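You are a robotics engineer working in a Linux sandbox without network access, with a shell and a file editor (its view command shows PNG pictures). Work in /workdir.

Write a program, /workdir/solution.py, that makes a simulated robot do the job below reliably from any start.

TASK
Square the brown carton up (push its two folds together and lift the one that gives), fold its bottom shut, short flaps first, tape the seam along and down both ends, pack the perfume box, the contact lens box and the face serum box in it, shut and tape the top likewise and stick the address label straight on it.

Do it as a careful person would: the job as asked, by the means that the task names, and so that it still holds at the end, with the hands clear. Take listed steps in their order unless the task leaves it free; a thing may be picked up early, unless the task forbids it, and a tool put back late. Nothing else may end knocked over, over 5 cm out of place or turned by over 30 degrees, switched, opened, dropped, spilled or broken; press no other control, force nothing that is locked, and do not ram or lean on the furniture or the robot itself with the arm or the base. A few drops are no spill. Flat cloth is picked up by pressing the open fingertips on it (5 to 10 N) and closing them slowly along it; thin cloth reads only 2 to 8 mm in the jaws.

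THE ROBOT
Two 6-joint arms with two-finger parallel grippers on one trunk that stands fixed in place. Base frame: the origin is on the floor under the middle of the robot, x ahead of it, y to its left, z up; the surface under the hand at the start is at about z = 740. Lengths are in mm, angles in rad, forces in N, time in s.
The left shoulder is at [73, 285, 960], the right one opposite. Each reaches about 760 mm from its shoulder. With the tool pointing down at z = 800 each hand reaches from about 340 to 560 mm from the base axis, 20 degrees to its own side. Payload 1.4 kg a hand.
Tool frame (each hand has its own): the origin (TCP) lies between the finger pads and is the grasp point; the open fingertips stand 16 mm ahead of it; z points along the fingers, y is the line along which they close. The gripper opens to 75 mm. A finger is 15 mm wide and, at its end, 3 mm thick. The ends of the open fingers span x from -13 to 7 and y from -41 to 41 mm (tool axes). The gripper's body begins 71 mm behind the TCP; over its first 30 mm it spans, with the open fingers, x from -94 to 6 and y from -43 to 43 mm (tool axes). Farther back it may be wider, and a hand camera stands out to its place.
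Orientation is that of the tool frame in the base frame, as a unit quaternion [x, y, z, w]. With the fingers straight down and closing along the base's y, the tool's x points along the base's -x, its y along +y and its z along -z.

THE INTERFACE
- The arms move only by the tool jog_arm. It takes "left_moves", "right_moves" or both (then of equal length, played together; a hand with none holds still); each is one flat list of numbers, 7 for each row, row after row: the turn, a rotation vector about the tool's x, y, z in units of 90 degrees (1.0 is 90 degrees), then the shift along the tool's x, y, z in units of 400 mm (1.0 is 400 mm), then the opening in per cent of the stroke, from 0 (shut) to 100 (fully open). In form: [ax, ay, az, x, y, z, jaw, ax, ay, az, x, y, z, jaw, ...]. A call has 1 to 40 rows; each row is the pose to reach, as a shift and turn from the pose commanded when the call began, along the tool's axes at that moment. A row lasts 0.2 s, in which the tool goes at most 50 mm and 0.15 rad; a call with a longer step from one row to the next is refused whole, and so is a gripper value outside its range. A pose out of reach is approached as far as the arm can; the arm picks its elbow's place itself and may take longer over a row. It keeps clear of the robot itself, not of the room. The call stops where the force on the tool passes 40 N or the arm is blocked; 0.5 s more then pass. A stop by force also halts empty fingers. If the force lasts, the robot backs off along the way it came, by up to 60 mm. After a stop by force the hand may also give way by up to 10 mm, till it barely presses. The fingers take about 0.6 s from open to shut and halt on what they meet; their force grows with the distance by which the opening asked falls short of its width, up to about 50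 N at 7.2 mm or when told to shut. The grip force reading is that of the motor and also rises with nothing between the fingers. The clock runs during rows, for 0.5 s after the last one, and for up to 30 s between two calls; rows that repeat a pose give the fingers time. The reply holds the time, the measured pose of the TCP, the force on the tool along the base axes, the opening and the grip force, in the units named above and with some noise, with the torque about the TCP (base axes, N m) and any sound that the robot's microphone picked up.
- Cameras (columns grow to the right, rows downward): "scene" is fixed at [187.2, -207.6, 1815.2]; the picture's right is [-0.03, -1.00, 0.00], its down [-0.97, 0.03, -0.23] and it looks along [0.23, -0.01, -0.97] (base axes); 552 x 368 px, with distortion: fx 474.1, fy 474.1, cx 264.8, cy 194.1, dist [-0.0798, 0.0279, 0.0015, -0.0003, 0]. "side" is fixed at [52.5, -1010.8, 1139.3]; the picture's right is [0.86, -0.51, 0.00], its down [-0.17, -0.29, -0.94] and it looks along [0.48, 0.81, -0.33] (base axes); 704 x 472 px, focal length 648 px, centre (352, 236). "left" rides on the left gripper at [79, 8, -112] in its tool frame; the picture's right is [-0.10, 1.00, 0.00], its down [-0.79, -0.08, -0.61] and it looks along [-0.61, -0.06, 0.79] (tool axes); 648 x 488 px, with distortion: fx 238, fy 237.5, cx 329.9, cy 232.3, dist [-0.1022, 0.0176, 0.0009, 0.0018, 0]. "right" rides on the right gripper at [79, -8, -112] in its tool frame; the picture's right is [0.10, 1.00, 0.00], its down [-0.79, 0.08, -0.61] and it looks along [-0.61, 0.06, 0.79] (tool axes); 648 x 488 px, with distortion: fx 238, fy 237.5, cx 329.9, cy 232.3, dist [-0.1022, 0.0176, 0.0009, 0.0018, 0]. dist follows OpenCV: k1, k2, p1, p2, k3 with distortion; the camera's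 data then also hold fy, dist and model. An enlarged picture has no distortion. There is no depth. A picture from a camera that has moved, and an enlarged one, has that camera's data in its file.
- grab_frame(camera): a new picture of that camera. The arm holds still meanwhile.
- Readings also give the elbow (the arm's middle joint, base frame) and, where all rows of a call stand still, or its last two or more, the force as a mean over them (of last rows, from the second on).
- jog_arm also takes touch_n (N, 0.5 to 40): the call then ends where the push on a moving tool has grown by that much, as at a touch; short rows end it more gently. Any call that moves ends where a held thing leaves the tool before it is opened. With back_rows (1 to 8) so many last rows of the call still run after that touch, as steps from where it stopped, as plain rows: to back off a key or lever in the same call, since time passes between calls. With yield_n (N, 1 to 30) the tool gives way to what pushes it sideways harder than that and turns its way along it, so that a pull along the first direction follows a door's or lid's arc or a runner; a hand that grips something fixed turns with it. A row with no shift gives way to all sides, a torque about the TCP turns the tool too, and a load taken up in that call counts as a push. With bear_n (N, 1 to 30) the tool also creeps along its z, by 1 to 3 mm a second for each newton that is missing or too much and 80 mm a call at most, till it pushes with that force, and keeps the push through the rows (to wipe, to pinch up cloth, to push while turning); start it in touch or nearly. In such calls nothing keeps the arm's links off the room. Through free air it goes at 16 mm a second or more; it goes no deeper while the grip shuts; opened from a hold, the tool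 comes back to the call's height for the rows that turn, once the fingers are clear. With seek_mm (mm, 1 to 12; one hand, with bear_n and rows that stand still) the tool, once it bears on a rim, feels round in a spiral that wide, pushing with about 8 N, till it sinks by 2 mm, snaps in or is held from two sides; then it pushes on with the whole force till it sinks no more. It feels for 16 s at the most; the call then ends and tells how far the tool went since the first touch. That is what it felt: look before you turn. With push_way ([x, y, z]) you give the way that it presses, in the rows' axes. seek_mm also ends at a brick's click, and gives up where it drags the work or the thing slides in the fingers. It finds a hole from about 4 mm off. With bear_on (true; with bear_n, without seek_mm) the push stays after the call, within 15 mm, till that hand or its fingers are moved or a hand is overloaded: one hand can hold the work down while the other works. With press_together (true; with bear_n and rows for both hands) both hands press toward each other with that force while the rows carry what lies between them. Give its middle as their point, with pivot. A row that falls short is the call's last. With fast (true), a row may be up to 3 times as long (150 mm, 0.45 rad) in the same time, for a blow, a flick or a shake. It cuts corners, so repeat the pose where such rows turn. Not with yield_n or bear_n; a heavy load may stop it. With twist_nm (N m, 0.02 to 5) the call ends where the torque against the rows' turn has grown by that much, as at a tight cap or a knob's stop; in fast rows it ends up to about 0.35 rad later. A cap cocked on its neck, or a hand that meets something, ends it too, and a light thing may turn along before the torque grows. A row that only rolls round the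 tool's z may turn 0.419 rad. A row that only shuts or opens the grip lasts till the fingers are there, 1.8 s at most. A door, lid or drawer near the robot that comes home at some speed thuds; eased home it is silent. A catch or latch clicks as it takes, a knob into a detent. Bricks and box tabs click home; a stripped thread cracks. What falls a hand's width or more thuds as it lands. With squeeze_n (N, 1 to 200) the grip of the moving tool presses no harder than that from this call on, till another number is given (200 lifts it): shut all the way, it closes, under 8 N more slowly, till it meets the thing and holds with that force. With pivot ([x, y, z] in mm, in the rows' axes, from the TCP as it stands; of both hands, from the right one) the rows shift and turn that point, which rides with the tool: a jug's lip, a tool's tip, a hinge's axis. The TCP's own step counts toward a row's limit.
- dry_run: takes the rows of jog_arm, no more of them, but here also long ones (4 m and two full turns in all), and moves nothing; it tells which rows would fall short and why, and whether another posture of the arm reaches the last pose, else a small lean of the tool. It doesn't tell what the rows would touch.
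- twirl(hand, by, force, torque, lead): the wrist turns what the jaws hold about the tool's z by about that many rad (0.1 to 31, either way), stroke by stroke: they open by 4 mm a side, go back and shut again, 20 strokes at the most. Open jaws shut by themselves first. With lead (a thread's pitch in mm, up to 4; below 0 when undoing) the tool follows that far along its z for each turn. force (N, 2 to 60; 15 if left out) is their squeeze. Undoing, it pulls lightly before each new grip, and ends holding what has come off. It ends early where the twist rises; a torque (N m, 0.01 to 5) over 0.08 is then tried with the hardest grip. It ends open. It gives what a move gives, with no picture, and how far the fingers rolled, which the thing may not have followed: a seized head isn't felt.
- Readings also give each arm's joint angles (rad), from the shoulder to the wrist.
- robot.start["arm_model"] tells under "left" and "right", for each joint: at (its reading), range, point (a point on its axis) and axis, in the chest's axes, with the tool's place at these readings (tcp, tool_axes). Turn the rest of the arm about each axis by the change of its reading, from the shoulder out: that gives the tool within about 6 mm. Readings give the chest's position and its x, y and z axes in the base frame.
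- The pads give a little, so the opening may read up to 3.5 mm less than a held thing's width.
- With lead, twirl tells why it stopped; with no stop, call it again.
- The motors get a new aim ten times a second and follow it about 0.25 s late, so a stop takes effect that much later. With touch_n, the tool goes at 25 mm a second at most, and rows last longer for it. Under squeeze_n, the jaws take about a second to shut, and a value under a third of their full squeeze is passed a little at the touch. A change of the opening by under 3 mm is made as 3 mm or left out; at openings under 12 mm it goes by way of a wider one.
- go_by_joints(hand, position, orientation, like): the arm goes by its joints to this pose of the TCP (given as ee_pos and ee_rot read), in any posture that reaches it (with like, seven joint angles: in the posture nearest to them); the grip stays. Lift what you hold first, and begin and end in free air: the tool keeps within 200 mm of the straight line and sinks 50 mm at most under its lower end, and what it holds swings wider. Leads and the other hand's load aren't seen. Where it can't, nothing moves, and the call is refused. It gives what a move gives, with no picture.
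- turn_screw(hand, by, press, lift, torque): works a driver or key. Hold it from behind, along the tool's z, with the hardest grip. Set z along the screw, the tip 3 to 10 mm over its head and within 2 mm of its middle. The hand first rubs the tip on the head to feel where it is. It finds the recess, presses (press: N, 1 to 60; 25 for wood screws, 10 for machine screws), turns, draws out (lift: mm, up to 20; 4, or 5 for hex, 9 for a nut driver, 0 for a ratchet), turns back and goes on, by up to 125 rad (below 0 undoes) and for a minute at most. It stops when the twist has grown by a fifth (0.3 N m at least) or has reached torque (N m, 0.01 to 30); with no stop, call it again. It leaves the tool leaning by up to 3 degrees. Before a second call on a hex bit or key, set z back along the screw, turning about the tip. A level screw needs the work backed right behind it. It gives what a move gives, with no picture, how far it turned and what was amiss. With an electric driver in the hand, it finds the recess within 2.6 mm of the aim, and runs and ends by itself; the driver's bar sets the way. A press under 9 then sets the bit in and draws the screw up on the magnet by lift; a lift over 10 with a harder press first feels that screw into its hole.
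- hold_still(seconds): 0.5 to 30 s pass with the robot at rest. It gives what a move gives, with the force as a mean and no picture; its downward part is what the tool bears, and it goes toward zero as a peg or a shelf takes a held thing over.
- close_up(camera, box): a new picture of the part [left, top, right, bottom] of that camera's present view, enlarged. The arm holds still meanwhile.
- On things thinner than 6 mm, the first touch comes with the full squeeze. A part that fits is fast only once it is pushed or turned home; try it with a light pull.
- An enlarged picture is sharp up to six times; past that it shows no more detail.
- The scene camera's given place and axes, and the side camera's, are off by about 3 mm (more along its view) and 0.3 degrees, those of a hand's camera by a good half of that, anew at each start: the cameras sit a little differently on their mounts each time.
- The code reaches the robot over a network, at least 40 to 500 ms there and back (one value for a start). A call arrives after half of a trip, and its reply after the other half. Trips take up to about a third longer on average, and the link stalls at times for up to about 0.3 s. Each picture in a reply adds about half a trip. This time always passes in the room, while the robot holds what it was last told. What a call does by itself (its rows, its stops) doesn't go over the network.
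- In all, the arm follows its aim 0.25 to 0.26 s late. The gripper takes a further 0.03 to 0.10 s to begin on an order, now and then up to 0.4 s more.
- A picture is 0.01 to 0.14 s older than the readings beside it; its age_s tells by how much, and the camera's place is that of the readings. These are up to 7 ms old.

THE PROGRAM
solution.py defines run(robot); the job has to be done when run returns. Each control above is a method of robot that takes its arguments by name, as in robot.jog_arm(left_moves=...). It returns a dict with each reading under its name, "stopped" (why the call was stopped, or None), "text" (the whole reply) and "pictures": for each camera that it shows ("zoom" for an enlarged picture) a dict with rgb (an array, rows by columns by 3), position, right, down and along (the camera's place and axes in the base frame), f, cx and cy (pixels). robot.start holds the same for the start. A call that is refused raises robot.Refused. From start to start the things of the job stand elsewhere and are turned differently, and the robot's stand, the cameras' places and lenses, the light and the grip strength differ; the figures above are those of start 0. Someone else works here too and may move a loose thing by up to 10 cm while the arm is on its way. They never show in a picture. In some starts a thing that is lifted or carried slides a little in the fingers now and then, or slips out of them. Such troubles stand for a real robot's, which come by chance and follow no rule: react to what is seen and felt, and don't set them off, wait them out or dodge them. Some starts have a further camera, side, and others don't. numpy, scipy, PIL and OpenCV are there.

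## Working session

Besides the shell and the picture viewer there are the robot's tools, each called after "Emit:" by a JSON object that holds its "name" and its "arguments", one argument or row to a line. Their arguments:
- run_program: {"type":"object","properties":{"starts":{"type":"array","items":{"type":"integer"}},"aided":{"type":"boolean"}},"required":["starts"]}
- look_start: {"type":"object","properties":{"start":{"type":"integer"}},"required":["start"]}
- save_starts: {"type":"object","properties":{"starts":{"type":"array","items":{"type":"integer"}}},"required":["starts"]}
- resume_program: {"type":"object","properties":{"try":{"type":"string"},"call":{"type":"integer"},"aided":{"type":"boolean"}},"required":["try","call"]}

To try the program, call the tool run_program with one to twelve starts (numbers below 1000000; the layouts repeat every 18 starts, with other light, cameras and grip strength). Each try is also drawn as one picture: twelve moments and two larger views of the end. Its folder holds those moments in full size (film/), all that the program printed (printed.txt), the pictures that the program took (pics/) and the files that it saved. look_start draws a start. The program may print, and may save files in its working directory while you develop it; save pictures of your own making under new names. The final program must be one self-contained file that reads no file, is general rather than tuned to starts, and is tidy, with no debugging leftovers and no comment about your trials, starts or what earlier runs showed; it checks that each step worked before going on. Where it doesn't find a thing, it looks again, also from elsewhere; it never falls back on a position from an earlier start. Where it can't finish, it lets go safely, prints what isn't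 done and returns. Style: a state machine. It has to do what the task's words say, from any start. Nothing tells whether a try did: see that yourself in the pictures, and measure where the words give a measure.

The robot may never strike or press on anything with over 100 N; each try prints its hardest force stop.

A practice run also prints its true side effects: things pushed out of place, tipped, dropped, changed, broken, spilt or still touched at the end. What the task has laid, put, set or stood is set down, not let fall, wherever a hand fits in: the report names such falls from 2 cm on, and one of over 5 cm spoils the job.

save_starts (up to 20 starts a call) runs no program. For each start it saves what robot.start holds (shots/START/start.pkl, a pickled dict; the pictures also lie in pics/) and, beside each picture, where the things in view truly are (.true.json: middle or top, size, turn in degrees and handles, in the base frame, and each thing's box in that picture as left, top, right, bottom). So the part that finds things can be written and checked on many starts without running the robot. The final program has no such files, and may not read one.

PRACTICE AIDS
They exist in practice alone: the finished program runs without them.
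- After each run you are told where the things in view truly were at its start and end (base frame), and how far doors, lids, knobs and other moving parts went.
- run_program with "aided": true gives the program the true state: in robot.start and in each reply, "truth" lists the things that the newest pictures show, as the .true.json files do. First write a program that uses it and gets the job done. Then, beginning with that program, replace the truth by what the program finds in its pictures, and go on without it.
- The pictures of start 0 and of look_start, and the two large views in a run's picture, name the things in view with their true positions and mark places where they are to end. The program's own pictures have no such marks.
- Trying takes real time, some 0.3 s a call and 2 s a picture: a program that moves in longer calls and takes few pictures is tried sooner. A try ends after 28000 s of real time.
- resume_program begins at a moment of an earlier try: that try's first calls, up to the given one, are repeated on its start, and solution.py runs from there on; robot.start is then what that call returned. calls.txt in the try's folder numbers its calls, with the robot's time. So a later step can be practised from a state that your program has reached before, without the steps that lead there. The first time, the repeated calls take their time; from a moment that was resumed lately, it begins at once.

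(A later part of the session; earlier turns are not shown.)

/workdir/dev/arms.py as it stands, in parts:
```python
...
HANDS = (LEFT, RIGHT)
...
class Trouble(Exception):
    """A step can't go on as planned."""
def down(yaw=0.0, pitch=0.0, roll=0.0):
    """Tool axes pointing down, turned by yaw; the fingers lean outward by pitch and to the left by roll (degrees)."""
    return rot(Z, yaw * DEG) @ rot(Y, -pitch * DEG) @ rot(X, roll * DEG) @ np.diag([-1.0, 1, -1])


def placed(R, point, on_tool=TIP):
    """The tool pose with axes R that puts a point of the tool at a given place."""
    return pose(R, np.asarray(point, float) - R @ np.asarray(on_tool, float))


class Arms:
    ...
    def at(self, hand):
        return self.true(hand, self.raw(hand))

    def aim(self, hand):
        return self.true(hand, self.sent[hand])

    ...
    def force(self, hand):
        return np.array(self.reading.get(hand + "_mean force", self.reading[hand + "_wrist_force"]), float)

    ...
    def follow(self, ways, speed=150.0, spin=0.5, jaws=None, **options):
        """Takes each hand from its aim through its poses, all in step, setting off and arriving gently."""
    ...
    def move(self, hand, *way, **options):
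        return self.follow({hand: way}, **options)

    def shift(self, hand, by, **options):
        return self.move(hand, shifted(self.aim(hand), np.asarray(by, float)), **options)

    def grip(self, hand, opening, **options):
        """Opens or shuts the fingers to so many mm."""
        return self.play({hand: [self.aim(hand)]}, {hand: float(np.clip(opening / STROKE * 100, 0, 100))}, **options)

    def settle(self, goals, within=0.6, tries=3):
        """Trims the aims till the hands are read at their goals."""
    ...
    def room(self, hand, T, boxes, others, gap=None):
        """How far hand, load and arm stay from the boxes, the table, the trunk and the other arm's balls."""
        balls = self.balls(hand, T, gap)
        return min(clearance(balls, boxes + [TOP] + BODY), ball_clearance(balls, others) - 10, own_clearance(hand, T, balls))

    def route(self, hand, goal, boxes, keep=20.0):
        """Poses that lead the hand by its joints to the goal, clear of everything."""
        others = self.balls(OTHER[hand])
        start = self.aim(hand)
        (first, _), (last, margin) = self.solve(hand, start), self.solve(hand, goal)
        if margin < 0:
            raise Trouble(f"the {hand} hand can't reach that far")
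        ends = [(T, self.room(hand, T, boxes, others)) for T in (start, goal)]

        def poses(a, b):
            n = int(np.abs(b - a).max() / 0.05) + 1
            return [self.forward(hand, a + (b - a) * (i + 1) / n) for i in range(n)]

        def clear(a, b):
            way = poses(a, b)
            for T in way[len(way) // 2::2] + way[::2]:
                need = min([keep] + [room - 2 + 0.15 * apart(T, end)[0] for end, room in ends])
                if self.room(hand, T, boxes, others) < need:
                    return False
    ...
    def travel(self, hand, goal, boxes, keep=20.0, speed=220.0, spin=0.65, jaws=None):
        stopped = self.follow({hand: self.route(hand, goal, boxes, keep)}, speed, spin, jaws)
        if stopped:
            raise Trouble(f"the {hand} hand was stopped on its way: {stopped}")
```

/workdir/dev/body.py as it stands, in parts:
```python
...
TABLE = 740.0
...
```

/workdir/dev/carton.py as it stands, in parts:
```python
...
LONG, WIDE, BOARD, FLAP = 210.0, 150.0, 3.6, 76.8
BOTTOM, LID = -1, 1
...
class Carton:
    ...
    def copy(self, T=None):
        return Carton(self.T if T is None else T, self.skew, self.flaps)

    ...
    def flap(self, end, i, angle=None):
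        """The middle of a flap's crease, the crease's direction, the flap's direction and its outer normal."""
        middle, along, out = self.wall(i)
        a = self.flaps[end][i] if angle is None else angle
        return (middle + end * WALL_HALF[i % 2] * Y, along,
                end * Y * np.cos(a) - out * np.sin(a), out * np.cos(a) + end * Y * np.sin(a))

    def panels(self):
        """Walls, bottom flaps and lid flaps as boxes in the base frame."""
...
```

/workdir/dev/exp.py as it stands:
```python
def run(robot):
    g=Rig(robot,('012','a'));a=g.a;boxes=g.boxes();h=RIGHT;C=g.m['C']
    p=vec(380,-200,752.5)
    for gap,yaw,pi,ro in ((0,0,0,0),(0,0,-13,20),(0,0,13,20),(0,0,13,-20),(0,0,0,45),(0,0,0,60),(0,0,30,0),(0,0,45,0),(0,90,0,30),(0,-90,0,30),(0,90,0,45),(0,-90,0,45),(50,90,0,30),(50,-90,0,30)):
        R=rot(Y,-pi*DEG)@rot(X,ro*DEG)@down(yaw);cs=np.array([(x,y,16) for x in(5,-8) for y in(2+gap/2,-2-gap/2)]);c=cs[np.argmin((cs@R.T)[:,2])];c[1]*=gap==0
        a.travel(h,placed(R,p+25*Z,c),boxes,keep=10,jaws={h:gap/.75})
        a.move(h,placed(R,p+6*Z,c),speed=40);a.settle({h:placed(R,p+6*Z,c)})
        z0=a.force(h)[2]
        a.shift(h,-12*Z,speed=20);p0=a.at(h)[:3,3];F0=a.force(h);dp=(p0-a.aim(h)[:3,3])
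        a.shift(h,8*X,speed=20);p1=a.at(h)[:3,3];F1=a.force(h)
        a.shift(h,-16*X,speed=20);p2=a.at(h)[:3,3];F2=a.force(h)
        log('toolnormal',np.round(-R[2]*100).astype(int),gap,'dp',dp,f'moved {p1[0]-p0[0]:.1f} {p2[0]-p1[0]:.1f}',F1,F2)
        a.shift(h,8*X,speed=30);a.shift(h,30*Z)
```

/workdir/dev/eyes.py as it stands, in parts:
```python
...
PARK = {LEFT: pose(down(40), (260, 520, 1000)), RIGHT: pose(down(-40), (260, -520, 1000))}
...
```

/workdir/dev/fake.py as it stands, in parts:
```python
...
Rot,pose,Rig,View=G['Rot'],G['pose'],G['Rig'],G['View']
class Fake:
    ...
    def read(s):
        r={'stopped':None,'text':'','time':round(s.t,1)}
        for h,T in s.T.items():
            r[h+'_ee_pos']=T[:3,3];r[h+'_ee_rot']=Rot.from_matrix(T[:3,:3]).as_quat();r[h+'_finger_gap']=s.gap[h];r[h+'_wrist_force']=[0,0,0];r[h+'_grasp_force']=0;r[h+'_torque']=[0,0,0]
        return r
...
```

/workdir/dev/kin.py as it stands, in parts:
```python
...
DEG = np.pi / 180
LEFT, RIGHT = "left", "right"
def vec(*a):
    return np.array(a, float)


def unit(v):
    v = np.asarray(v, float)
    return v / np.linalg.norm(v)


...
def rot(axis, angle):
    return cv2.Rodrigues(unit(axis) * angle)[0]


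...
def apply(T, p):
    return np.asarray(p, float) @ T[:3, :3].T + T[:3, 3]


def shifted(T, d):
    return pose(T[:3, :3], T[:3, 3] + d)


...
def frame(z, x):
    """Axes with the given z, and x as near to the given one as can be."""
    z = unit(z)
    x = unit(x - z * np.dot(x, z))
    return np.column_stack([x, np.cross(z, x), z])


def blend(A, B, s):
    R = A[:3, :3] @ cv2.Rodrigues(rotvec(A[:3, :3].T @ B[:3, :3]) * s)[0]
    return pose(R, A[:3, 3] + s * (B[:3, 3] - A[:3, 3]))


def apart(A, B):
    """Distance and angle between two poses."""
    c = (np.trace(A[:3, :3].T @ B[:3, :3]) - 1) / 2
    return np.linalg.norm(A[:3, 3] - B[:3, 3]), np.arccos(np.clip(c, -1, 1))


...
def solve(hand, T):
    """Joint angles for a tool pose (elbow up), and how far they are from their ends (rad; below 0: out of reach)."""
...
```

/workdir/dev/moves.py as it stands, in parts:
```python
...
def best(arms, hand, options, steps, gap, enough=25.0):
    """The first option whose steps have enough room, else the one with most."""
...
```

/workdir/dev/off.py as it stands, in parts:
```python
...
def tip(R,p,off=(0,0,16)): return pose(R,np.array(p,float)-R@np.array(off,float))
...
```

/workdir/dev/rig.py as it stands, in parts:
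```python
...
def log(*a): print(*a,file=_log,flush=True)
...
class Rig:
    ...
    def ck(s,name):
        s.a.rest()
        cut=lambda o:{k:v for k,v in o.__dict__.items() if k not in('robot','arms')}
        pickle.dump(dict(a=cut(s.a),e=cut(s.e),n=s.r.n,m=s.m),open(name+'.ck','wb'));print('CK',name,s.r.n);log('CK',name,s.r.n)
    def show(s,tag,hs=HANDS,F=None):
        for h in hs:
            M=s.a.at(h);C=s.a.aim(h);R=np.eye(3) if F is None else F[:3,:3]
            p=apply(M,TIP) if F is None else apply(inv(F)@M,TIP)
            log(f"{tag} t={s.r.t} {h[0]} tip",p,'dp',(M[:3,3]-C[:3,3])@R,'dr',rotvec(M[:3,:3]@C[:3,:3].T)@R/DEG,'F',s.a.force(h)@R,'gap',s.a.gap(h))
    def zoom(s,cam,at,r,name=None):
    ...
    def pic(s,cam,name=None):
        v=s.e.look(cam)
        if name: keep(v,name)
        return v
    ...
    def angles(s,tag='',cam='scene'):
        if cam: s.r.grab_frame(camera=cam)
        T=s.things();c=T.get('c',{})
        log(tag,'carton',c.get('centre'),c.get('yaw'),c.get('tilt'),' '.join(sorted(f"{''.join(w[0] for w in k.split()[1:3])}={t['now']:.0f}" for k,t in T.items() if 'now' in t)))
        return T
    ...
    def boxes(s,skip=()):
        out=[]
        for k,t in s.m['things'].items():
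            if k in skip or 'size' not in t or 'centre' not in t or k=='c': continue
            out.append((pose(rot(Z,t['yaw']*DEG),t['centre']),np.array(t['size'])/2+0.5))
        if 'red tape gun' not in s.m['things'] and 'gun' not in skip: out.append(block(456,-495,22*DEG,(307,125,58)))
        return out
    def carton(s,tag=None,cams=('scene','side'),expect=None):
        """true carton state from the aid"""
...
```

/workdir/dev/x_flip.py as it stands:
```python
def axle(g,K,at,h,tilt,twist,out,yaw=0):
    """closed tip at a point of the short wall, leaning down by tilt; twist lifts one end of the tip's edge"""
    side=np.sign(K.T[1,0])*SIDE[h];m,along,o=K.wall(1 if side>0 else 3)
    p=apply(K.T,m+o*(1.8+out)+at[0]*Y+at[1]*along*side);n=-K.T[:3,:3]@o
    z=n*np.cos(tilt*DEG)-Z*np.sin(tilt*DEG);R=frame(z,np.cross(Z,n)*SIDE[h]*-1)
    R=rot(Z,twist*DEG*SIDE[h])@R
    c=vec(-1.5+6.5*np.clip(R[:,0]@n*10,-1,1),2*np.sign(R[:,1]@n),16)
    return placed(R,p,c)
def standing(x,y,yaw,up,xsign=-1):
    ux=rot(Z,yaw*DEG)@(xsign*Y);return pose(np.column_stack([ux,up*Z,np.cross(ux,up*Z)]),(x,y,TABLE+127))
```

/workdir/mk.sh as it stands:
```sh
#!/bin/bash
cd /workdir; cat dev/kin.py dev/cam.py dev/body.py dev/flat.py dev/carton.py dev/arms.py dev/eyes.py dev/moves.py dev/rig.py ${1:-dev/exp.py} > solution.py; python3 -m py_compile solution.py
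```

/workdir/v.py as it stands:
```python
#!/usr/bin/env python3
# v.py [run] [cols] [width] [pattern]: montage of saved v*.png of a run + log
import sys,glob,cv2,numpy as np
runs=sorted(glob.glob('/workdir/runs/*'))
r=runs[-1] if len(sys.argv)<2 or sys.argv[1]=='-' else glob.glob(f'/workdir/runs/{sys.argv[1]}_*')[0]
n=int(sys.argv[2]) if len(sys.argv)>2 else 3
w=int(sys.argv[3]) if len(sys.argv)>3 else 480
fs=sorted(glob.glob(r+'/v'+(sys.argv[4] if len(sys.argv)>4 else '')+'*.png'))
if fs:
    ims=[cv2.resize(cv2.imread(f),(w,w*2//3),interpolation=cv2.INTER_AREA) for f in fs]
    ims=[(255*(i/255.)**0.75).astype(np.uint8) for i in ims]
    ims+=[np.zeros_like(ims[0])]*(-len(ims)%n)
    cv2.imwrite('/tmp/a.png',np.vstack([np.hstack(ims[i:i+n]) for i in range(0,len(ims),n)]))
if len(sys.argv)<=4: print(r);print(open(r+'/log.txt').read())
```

View /tmp/a.png

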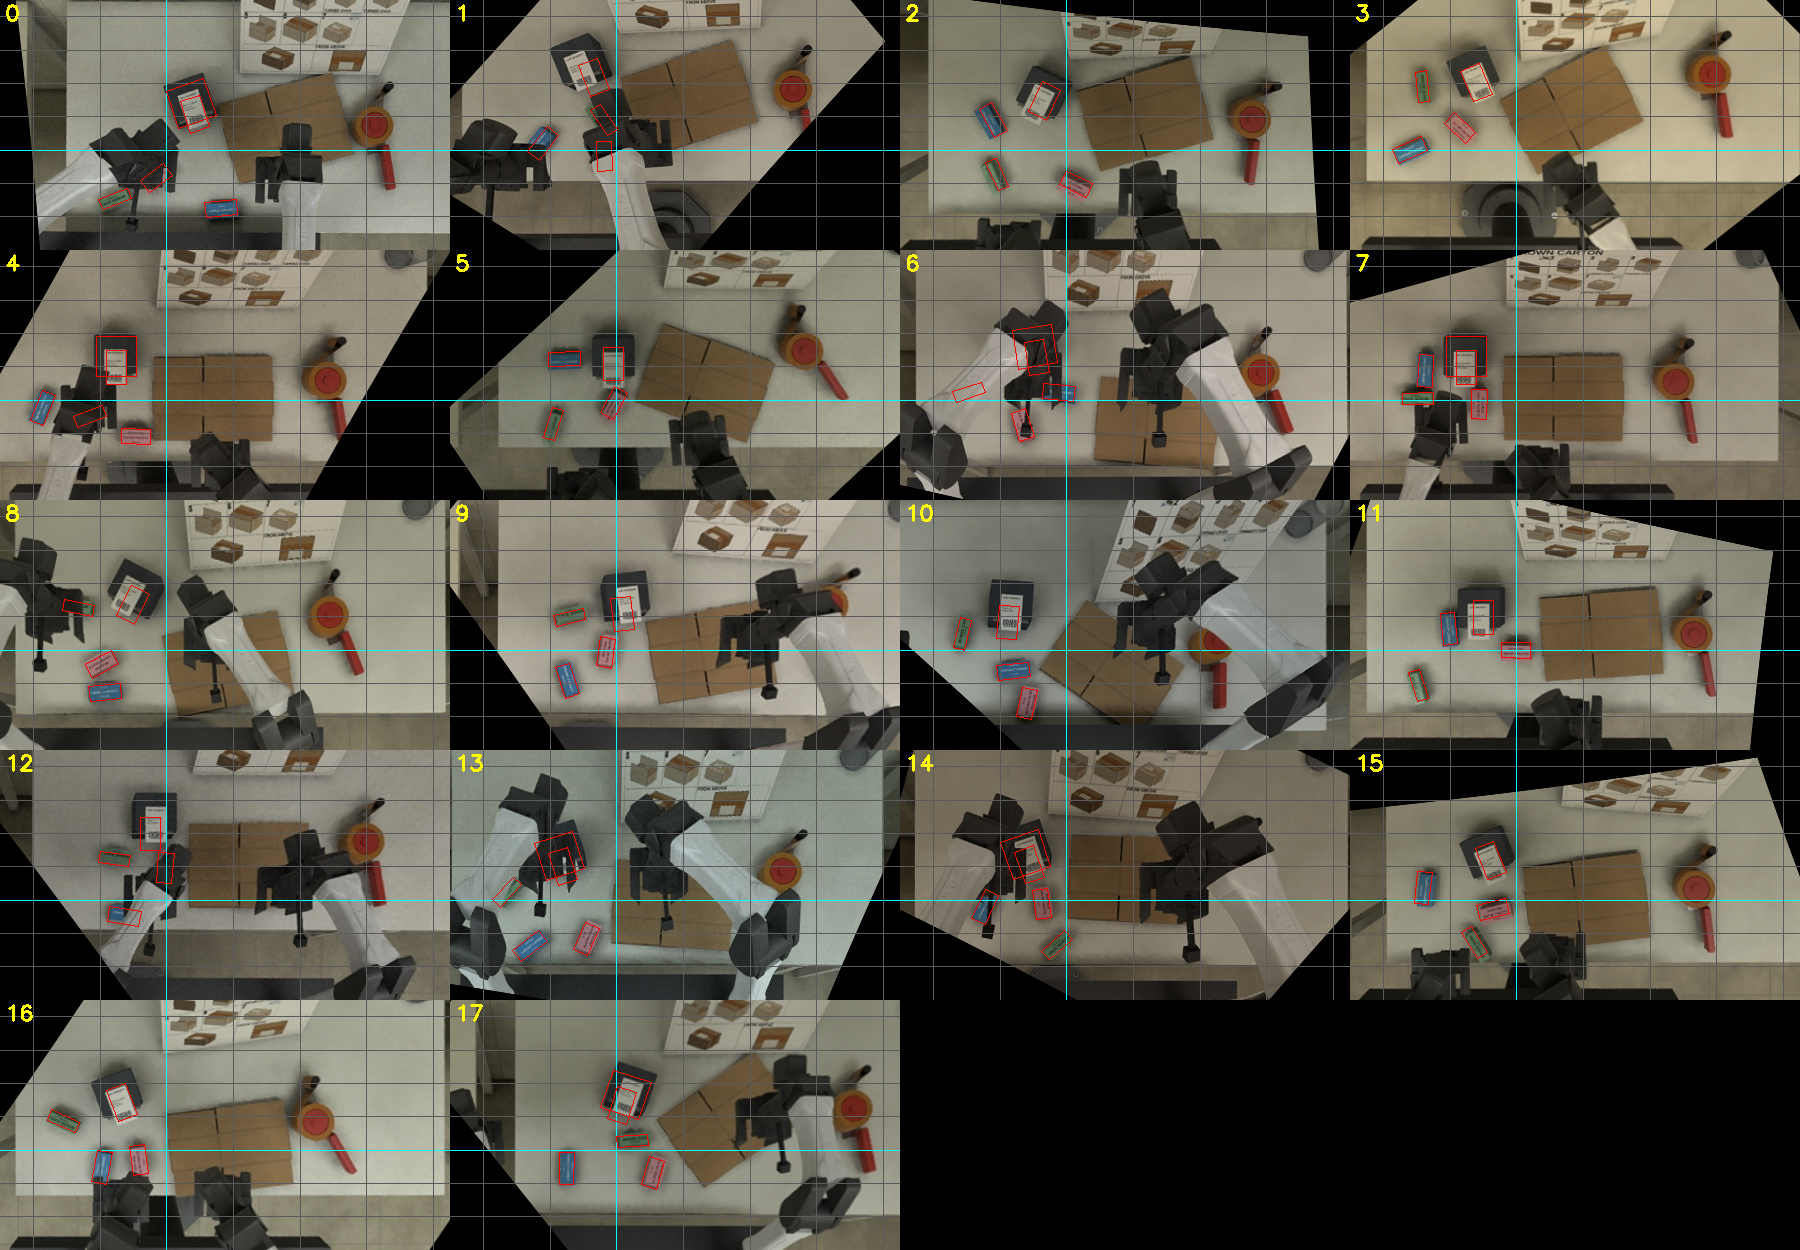

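```bash
cd /workdir; cat >> dev/x_flip.py <<'EOF'
def on_table(K,T,up=0):
    low=min((B[2,3]-np.abs(B[2,:3])@h) for B,h in K.copy(T).panels())
    return shifted(T,Z*(TABLE-low+up))
def pinch(K,T,end,i,bend,sx,skewed=0,depth=22,off=0):
    """tool pose that holds a flap by its edge, the flap at angle bend"""
    crease,along,way,out=K.flap(end,i,bend*DEG)
    R=frame(-way,sx*along);R=R@rot(Y,skewed*DEG)
    return T@pose(R,crease+way*(FLAP-depth+16*0)+along*off)
def tumble(g,K,goal,end,boxes,hands=HANDS):
    a=g.a;i=2 if K.T[2,2]>0 else 0
    S=np.linspace(0,1,7);Ts=[on_table(K,blend(K.T,goal,s),8*min(1,4*s,4*(1-s))) for s in S]
    def steps(o):
        b0,b1,sx,sk,off=o;out=[]
        for s,T in zip(S,Ts):
            b=b0+(b1-b0)*s;N=K.copy(T);N.flaps[end][i]=b*DEG;P=N.panels();k=4+(4 if end==LID else 0)+i
            out.append((pinch(K,T,end,i,b,sx,sk,off=off),boxes,P[:k]+P[k+1:]))
        return out
    opts=sorted([(b0,b1,sx,sk,0) for b0 in(-20,-30,-40,-50) for b1 in(10,20,30,40) for sx in(1,-1) for sk in(0,15,-15,30,-30)],key=lambda o:abs(o[0]+25)+abs(o[1]-15)+abs(o[3]))
    ch={h:best(a,h,opts,steps,10,20) for h in hands};log('tumble',ch)
    h=max(hands,key=lambda h:ch[h][1]);o=ch[h][0];way=[s[0] for s in steps(o)]
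    first=pinch(K,K.T,end,i,0,o[2],o[3]);first=pose(way[0][:3,:3],first[:3,3])
    back=shifted(first,60*K.T[:3,1]*end)
    a.travel(h,back,boxes+K.panels(),keep=12,jaws={h:100});a.move(h,first,speed=60);g.zoom(h,first[:3,3],90,'pre')
    a.move(h,way[0],speed=25,jaws={h:45});a.grip(h,0,squeeze_n=15);g.show('pinched',[h]);g.carton('pinched');g.pic('side','pinched')
    for k in(1,3,5):
        a.move(h,*way[k:k+2],speed=70,spin=.4);g.show(str(k),[h]);N=g.carton(str(k));log('   off',apart(N.T,Ts[k+1])[0],apart(N.T,Ts[k+1])[1]/DEG);g.pic('side',str(k))
    a.grip(h,60,squeeze_n=200);T=a.aim(h);a.move(h,shifted(T,-55*T[:3,2]),speed=60)
    return g.carton('tumbled',expect=K.copy(Ts[-1]))
EOF
cat > dev/exp0.py <<'EOF'
def run(robot):
    g=Rig(robot,('018','f'));K=g.carton('start');a=g.a;boxes=g.boxes()
    # A: left pins the top wall, right drags along the right wall
    p=apply(K.T,(-20,0,78.6));R=down(-30,0,-15)
    a.travel(LEFT,placed(R,p+25*Z),boxes+K.panels(),keep=10,jaws={LEFT:0});a.move(LEFT,placed(R,p-4*Z),speed=25);g.show('pin',[LEFT])
    P=lambda out,dy=0,dz=0:shifted(axle(g,K,(0,-45),RIGHT,35,5,out),dy*K.T[:3,1]+dz*Z)
    a.travel(RIGHT,P(25),boxes+K.panels(),keep=8,jaws={RIGHT:0})
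    for tag,T in(('free',P(7)),('+',P(7,10)),('-',P(7,-10)),('0',P(7)),('in',P(-7)),('+',P(-7,10)),('-',P(-7,-10)),('0',P(-7)),('up',P(-7,0,10)),('dn',P(-7,0,-8))):
        a.move(RIGHT,T,speed=20);g.show(tag,[RIGHT],F=K.T)
    g.carton('A');a.move(RIGHT,P(30,0,20));a.shift(LEFT,40*Z);K=g.carton('A free')
    for h in HANDS: a.travel(h,PARK[h],boxes+K.panels(),keep=10)
    K=tumble(g,K,standing(380,-150,0,-1),BOTTOM,boxes)
    for h in HANDS: a.travel(h,PARK[h],boxes+K.panels(),keep=10)
    g.pic('side','S');g.ck('g')
EOF
cat dev/x_flip.py dev/exp0.py > dev/exp.py; ./mk.sh; python3 dev/fake.py 2>&1 | tail -12
```

```text
  File "/workdir/dev/fake.py", line 33, in <module>
    try: G['run'](F)
         ~~~~~~~~^^^
  File "solution.py", line 919, in run
    a.travel(LEFT,placed(R,p+25*Z),boxes+K.panels(),keep=10,jaws={LEFT:0});a.move(LEFT,placed(R,p-4*Z),speed=25);g.show('pin',[LEFT])
    ~~~~~~~~^^^^^^^^^^^^^^^^^^^^^^^^^^^^^^^^^^^^^^^^^^^^^^^^^^^^^^^^^^^^^^
  File "solution.py", line 645, in travel
    stopped = self.follow({hand: self.route(hand, goal, boxes, keep)}, speed, spin, jaws)
                                 ~~~~~~~~~~^^^^^^^^^^^^^^^^^^^^^^^^^
  File "solution.py", line 604, in route
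    raise Trouble(f"the {hand} hand can't reach that far")
sol_.Trouble: the left hand can't reach that far
```

```bash
cd /workdir; sed -i 's/R=down(-30,0,-15)/R=down(-30,10,-15)/' dev/exp0.py; cat dev/x_flip.py dev/exp0.py > dev/exp.py; ./mk.sh; python3 dev/fake.py 2>&1 | tail -12; python3 - <<'EOF'
exec(open('/workdir/dev/off.py').read())
for R in (down(-30,0,-15),down(-30,10,-15),down(0,0,0)):
    print(solve(LEFT,tip(R,(330,-95,920)))[0]/DEG)
EOF
```

```text
tumble {'left': ((-30, 40, 1, -15, 0), np.float64(17.745336099086515)), 'right': ((-30, 10, -1, 0, 0), 20)}
   off 67.40756540780114 30.184285248228065
   off 90.86737009002933 60.368570496456165
   off 75.22842048353715 90.55285574468431

cpu 0.9 sim 59
[48.6 66.2 13.8 95.2 75.8 19.2]
[49.8 43.7 55.2 66.7 79.2 19.9]
[ 51.5  65.9  13.8 100.3  90.   51.5]
```

Emit:
{"name": "resume_program", "arguments": {
  "try": "018_start8",
  "call": 155,
  "aided": true
}}

```text
start 8: the program crashed; ended at 189 s after 24 calls; force stops 0; side effects: lp carton left bottom is still touched; lp carton back bottom is still touched; picture: runs/029_start8/film.png
truly, at the start (base frame, mm): brown carton middle [340.0, -108.0, 742.0], turned -79.0 degrees; perfume box middle [357.0, 194.0, 758.0], turned 119.0 degrees; brown carton inside top [296.0, -117.0, 818.0], turned -79.0 degrees; contact lens box middle [272.0, 184.0, 753.0], turned 95.0 degrees; face serum box middle [526.0, 264.0, 757.0], turned -100.0 degrees; address label middle [535.0, 101.0, 815.0], turned -118.0 degrees; brown carton left wall middle [334.0, -79.0, 748.0], turned to 2.0 degrees (shut 90.0, open 0.0); brown carton left bottom flap middle [251.0, -96.0, 748.0], turned to 0.0 degrees (shut 90.0, open 0.0); brown carton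 front bottom flap middle [253.0, -126.0, 742.0], turned to 0.0 degrees (shut 90.0, open 0.0); brown carton left top flap middle [417.0, -62.0, 748.0], turned to 0.0 degrees (shut 90.0, open 0.0); brown carton back wall middle [370.0, -255.0, 751.0], turned to 178.0 degrees (shut 90.0, open 0.0); brown carton front top flap middle [427.0, -91.0, 742.0], turned to 0.0 degrees (shut 90.0, open 0.0); brown carton back bottom flap middle [283.0, -273.0, 751.0], turned to 0.0 degrees (shut 90.0, open 0.0); brown carton right wall middle [376.0, -285.0, 744.0], turned to 2.0 degrees (shut 90.0, open 0.0); brown carton right bottom flap middle [293.0, -302.0, 744.0], turned to -0.0 degrees (shut 90.0, open 0.0); brown carton back top flap middle [457.0, -238.0, 751.0], turned to 0.0 degrees (shut 90.0, open 0.0)
truly, at the end (base frame, mm): brown carton middle [330.0, -125.0, 779.0], turned -86.0 degrees; perfume box middle [357.0, 194.0, 758.0], turned 119.0 degrees; contact lens box middle [272.0, 184.0, 753.0], turned 95.0 degrees; face serum box middle [526.0, 264.0, 757.0], turned -100.0 degrees; address label middle [535.0, 101.0, 815.0], turned -118.0 degrees; brown carton back bottom flap middle [196.0, -78.0, 876.0], turned to 9.1 degrees (shut 90.0, open 0.0); brown carton right bottom flap middle [231.0, -212.0, 816.0], turned to -2.2 degrees (shut 90.0, open 0.0); brown carton back wall middle [276.0, -73.0, 913.0], turned to 68.0 degrees (shut 90.0, open 0.0); brown carton right wall middle [310.0, -205.0, 846.0], turned to 112.0 degrees (shut 90.0, open 0.0); brown carton front bottom flap middle [246.0, -131.0, 752.0], turned to 6.6 degrees (shut 90.0, open 0.0); brown carton left bottom flap middle [217.0, 3.0, 816.0], turned to -1.1 degrees (shut 90.0, open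 0.0); brown carton back top flap middle [359.0, -67.0, 944.0], turned to 0.0 degrees (shut 90.0, open 0.0); brown carton right top flap middle [390.0, -200.0, 875.0], turned to -0.0 degrees (shut 90.0, open 0.0); brown carton left wall middle [296.0, 8.0, 846.0], turned to 112.0 degrees (shut 90.0, open 0.0); brown carton front top flap middle [413.0, -119.0, 810.0], turned to 0.0 degrees (shut 90.0, open 0.0); brown carton left top flap middle [375.0, 13.0, 876.0], turned to 0.0 degrees (shut 90.0, open 0.0)
truly, parts that move: brown carton left wall turns from 90 (shut) to 0 (open) degrees: 2 at the start, 2 to 112 on the way, 112 at the end; brown carton left bottom flap turns from 90 (shut) to 0 (open) degrees: 0 at the start, -1.1 to 0 on the way, -1.1 at the end; brown carton front bottom flap turns from 90 (shut) to 0 (open) degrees: 0 at the start, 0 to 6.6 on the way, 6.6 at the end; brown carton left top flap turns from 90 (shut) to 0 (open) degrees: 0 at the start, 0 to 0 on the way, 0 at the end; brown carton back wall turns from 90 (shut) to 0 (open) degrees: 178 at the start, 68 to 178 on the way, 68 at the end; brown carton front top flap turns from 90 (shut) to 0 (open) degrees: 0 at the start, 0 to 0 on the way, 0 at the end; brown carton back bottom flap turns from 90 (shut) to 0 (open) degrees: 0 at the start, 0 to 9.1 on the way, 9.1 at the end; brown carton right wall turns from 90 (shut) to 0 (open) degrees: 2 at the start, 2 to 112 on the way, 112 at the end
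Traceback (most recent call last):
  File "solution.py", line 926, in run
    K=tumble(g,K,standing(380,-150,0,-1),BOTTOM,boxes)
  File "solution.py", line 909, in tumble
    a.travel(h,back,boxes+K.panels(),keep=12,jaws={h:100});a.move(h,first,speed=60);g.zoom(h,first[:3,3],90,'pre')
    ~~~~~~~~^^^^^^^^^^^^^^^^^^^^^^^^^^^^^^^^^^^^^^^^^^^^^^
  File "solution.py", line 645, in travel
    stopped = self.follow({hand: self.route(hand, goal, boxes, keep)}, speed, spin, jaws)
  File "solution.py", line 572, in follow
    return self.play(paths, jaws, **options)
           ~~~~~~~~~^^^^^^^^^^^^^^^^^^^^^^^^
  File "solution.py", line 549, in play
    raise Trouble("an arm fell short of its way")
<run_path>.Trouble: an arm fell short of its way
```

```bash
cd /workdir; ./v.py - 3 560 | cut -c1-170
```

```text
/workdir/runs/029_start8
start t=0 at [ 334.3 -115.2  818.5] x [ 20 -98   0] y [98 20  0] skew 88 B [0 0 0 0] L [0 0 0 0] e1 ft
pin t=154.9 l tip [ 331.6 -102.9  898.4] dp [ 1.2 -6.7  5. ] dr [-1.9  0.   0.1] F [ 5.6 -6.7  7.2] gap 0.0
free t=158.8 r tip [116.9   2.3 -48.5] dp [ 1.3 -1.5 -1.5] dr [-0.6 -0.2  0.4] F [ 3.2  2.9 -3.5] gap 0.0
+ t=160.2 r tip [117.   13.5 -47.6] dp [ 1.4 -0.6 -0.5] dr [ 0.1 -0.3  0.3] F [-1.1 -4.2  2.3] gap 0.0
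- t=162.3 r tip [116.   -6.5 -47.1] dp [ 0.5 -0.6 -0.2] dr [-0.5  0.3 -0.3] F [ 2.3  3.7 -3.1] gap 0.0
0 t=163.7 r tip [117.2   4.1 -47.9] dp [ 1.6 -0.  -0.8] dr [ 0.5 -0.3  0.1] F [-1.7 -4.9  2. ] gap 0.0
in t=165.3 r tip [104.9   3.5 -49.4] dp [ 3.2 -0.5 -2.7] dr [ 0.4 -0.7  0.5] F [ 4.2  3.2 -3. ] gap 0.0
+ t=166.7 r tip [104.1  13.8 -48.3] dp [ 2.4 -0.2 -1.6] dr [ 0.5 -1.   0.6] F [-1.6 -4.3  3. ] gap 0.0
- t=168.7 r tip [102.5  -6.3 -48.4] dp [ 0.9 -0.2 -1.7] dr [-0.4 -0.4  0.2] F [ 3.5  4.  -2.7] gap 0.0
0 t=170.2 r tip [103.6   4.3 -47.2] dp [ 2.   0.3 -0.6] dr [ 0.5 -0.4  0.3] F [-1.6 -3.   2.3] gap 0.0
up t=171.6 r tip [102.7   4.1 -38.5] dp [ 1.1  0.1 -2. ] dr [ 0.3 -0.3  0.2] F [ 3.1  3.4 -3.1] gap 0.0
dn t=173.4 r tip [102.9   3.1 -53.7] dp [ 1.2 -0.9  0.9] dr [-0.1 -0.3  0.2] F [-0.  -0.   1.9] gap 0.0
A t=173.4 at [ 333.3 -112.2  818. ] x [ 19 -98   0] y [98 19  0] skew 82 B [0 0 0 0] L [0 0 0 0] e1 
A free t=175.8 at [ 333.3 -112.   818. ] x [ 19 -98   0] y [98 19  0] skew 82 B [0 0 0 0] L [0 0 0 0] e1 
tumble {'left': ((-30, 40, 1, -15, 0), np.float64(18.021845035060018)), 'right': ((-40, 10, -1, 0, 0), 20)}
   TEXT[179] right hand out of reach, approached as far as the arm can: row 21 (row 21: the arm would meet the robot's body; short by 12.0 mm and 0.105 rad)
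```

View /tmp/a.png

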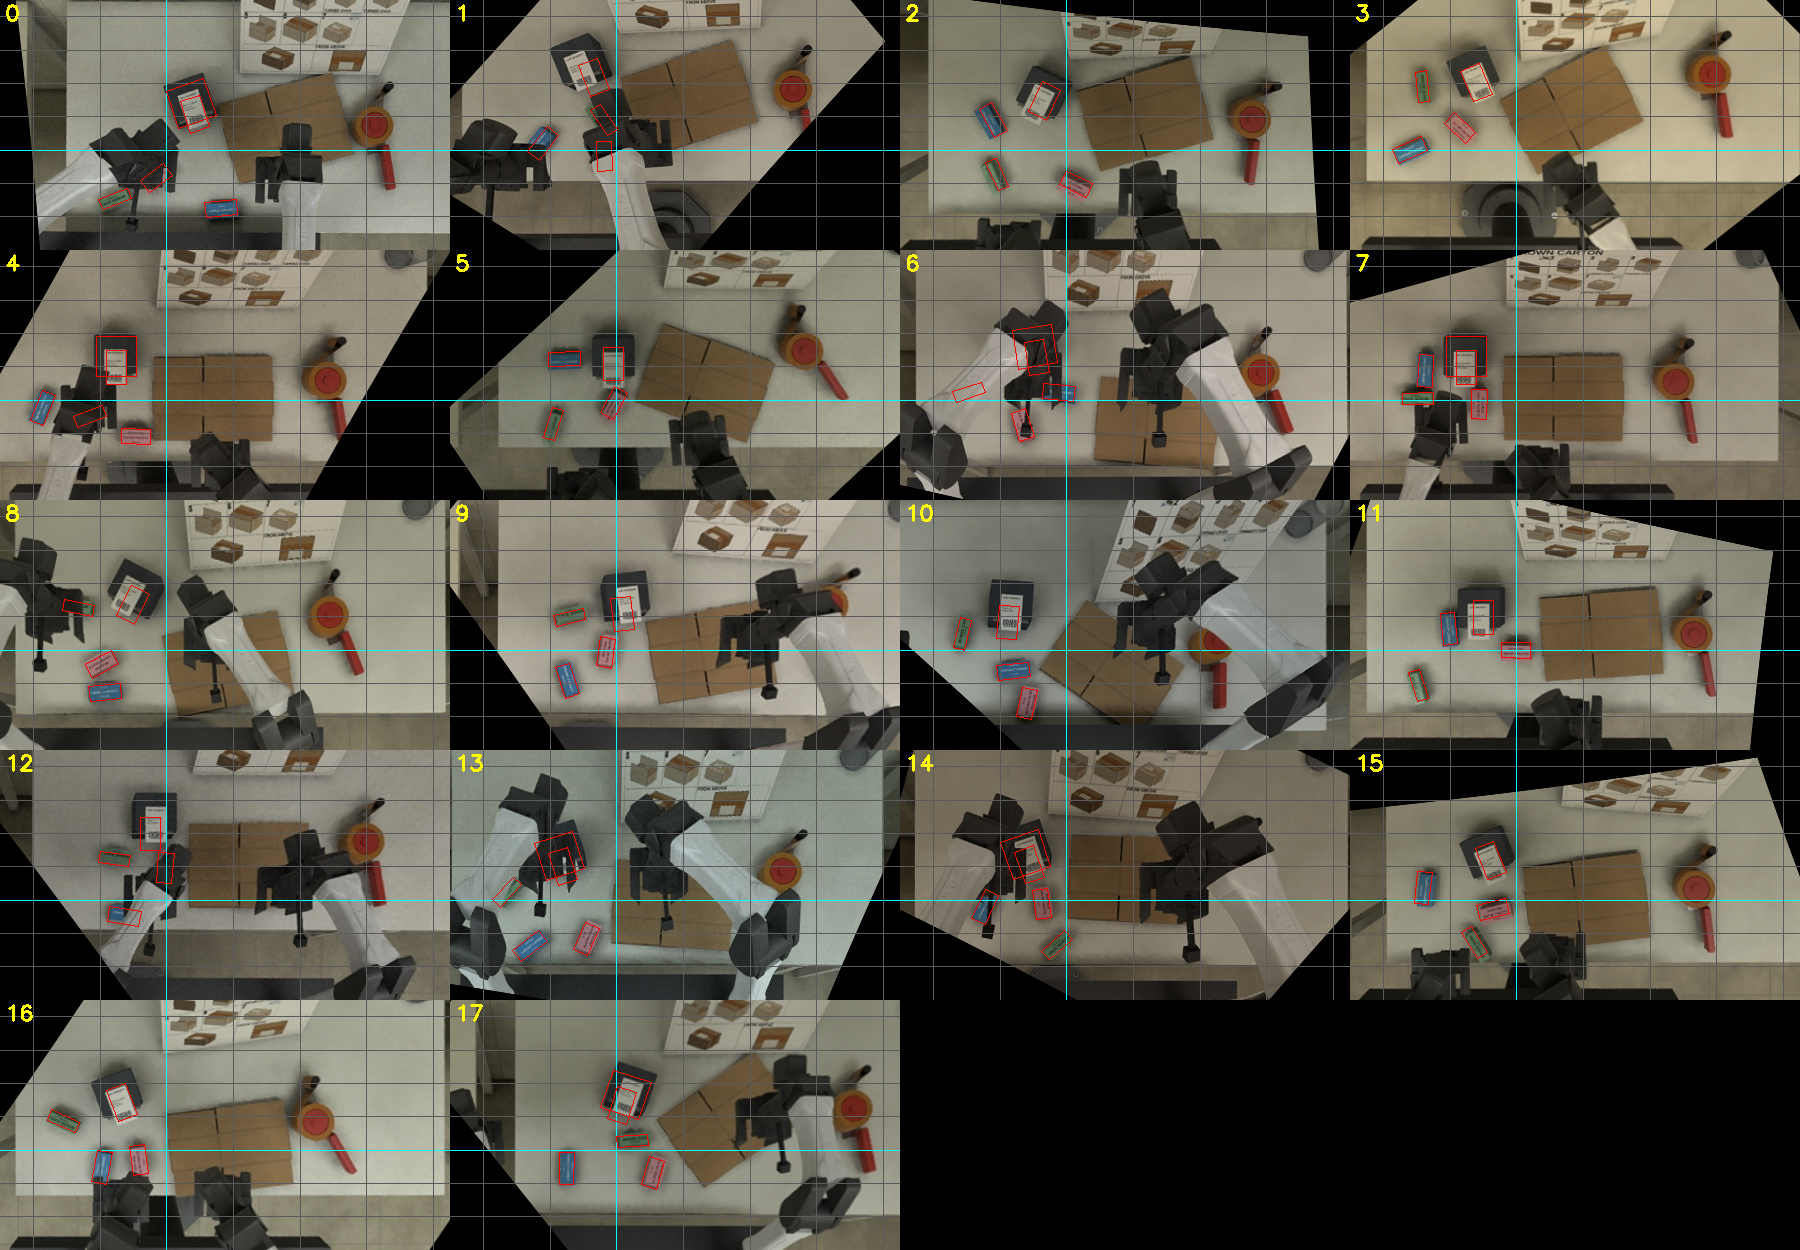

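```bash
cd /workdir; python3 - <<'EOF'
s=open('dev/arms.py').read()
s=s.replace("""        ends = [(T, self.room(hand, T, boxes, others)) for T in (start, goal)]
""","""        ends = [(T, self.room(hand, T, boxes, others)) for T in (start, goal)]
        if ends[1][1] < 0:
            raise Trouble(f"no room for the {hand} hand there")
""")
open('dev/arms.py','w').write(s)
s=open('v.py').read()
s=s.replace("if fs:","if not fs: cv2.imwrite('/tmp/a.png',np.zeros((8,8,3),np.uint8))\nif fs:")
open('v.py','w').write(s)
EOF
cat > dev/exp0.py <<'EOF'
def run(robot):
    g=Rig(robot,('012','a'));a=g.a;boxes=g.boxes()
    P={LEFT:vec(334,-50,749),RIGHT:vec(380,-250,752.5)};R={LEFT:down(-20,0,-12),RIGHT:down(0,0,12)}
    def press(h):
        p=P[h];a.travel(h,placed(R[h],p+25*Z),boxes,keep=10,jaws={h:0});a.move(h,placed(R[h],p+6*Z),speed=40);a.settle({h:placed(R[h],p+6*Z)});a.shift(h,-11*Z,speed=20)
    def drag(h,tag):
        p0=a.at(h)[:3,3];dp=(p0-a.aim(h)[:3,3])
        a.shift(h,8*X,speed=20);p1=a.at(h)[:3,3];F1=a.force(h)
        a.shift(h,-16*X,speed=20);p2=a.at(h)[:3,3];F2=a.force(h);a.shift(h,8*X,speed=30)
        log(tag,h,'dp',dp,f'moved {p1[0]-p0[0]:.1f} {p2[0]-p1[0]:.1f}',F1,F2)
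    press(LEFT);drag(LEFT,'alone');press(RIGHT);drag(RIGHT,'both');drag(LEFT,'both');a.shift(LEFT,40*Z);drag(RIGHT,'alone');a.shift(RIGHT,40*Z)
    # rigid box between two tips
    c=vec(357,194,760);u=rot(Z,119*DEG)@X;others=g.boxes(('perfume box',))
    def tips(out,up=0):
        o={}
        for h,s in((LEFT,1),(RIGHT,-1)):
            n=-s*u;z=unit(n-Z);o[h]=[placed(frame(z,-X),c+s*u*(44+out)+up*Z,vec(-1.5,0,16))]
        return o
    for h in HANDS: a.travel(h,tips(25,10)[h][0],others,keep=8)
    a.follow(tips(6),speed=40);a.follow(tips(-6),speed=20);g.show('sq');a.follow(tips(-6,20),speed=20);g.show('up')
    log(g.angles('').get('perfume box'));a.follow(tips(-6),speed=20);a.follow(tips(25,10),speed=30)
EOF
cat dev/x_flip.py dev/exp0.py > dev/exp.py; ./mk.sh; python3 dev/fake.py 2>&1 | tail -4
```

```text
                                 ~~~~~~~~~~^^^^^^^^^^^^^^^^^^^^^^^^^
  File "solution.py", line 604, in route
    raise Trouble(f"the {hand} hand can't reach that far")
sol_.Trouble: the right hand can't reach that far
```

```bash
cd /workdir; python3 - <<'EOF'
s=open('dev/exp0.py').read()
s=s.replace("""    c=vec(357,194,760);u=rot(Z,119*DEG)@X;others=g.boxes(('perfume box',))
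""","""    c=vec(357,194,760);others=g.boxes(('perfume box',))
    a.travel(RIGHT,PARK[RIGHT],boxes)
    a.travel(LEFT,pose(down(-61),c+70*Z),boxes,jaws={LEFT:100});a.shift(LEFT,-68*Z,speed=60);a.grip(LEFT,0,squeeze_n=8);a.shift(LEFT,50*Z)
    c=vec(350,85,760);u=Y
    a.move(LEFT,pose(down(-90),c+50*Z));a.shift(LEFT,-48*Z,speed=50);a.grip(LEFT,75,squeeze_n=200);a.shift(LEFT,70*Z);a.grip(LEFT,0)
""")
open('dev/exp0.py','w').write(s)
EOF
cat dev/x_flip.py dev/exp0.py > dev/exp.py; ./mk.sh; python3 dev/fake.py 2>&1 | tail -4
```

```text
alone right dp [ 0. -0.  0.] moved 8.0 -16.0 [0. 0. 0.] [0. 0. 0.]
None

cpu 0.2 sim 64
```

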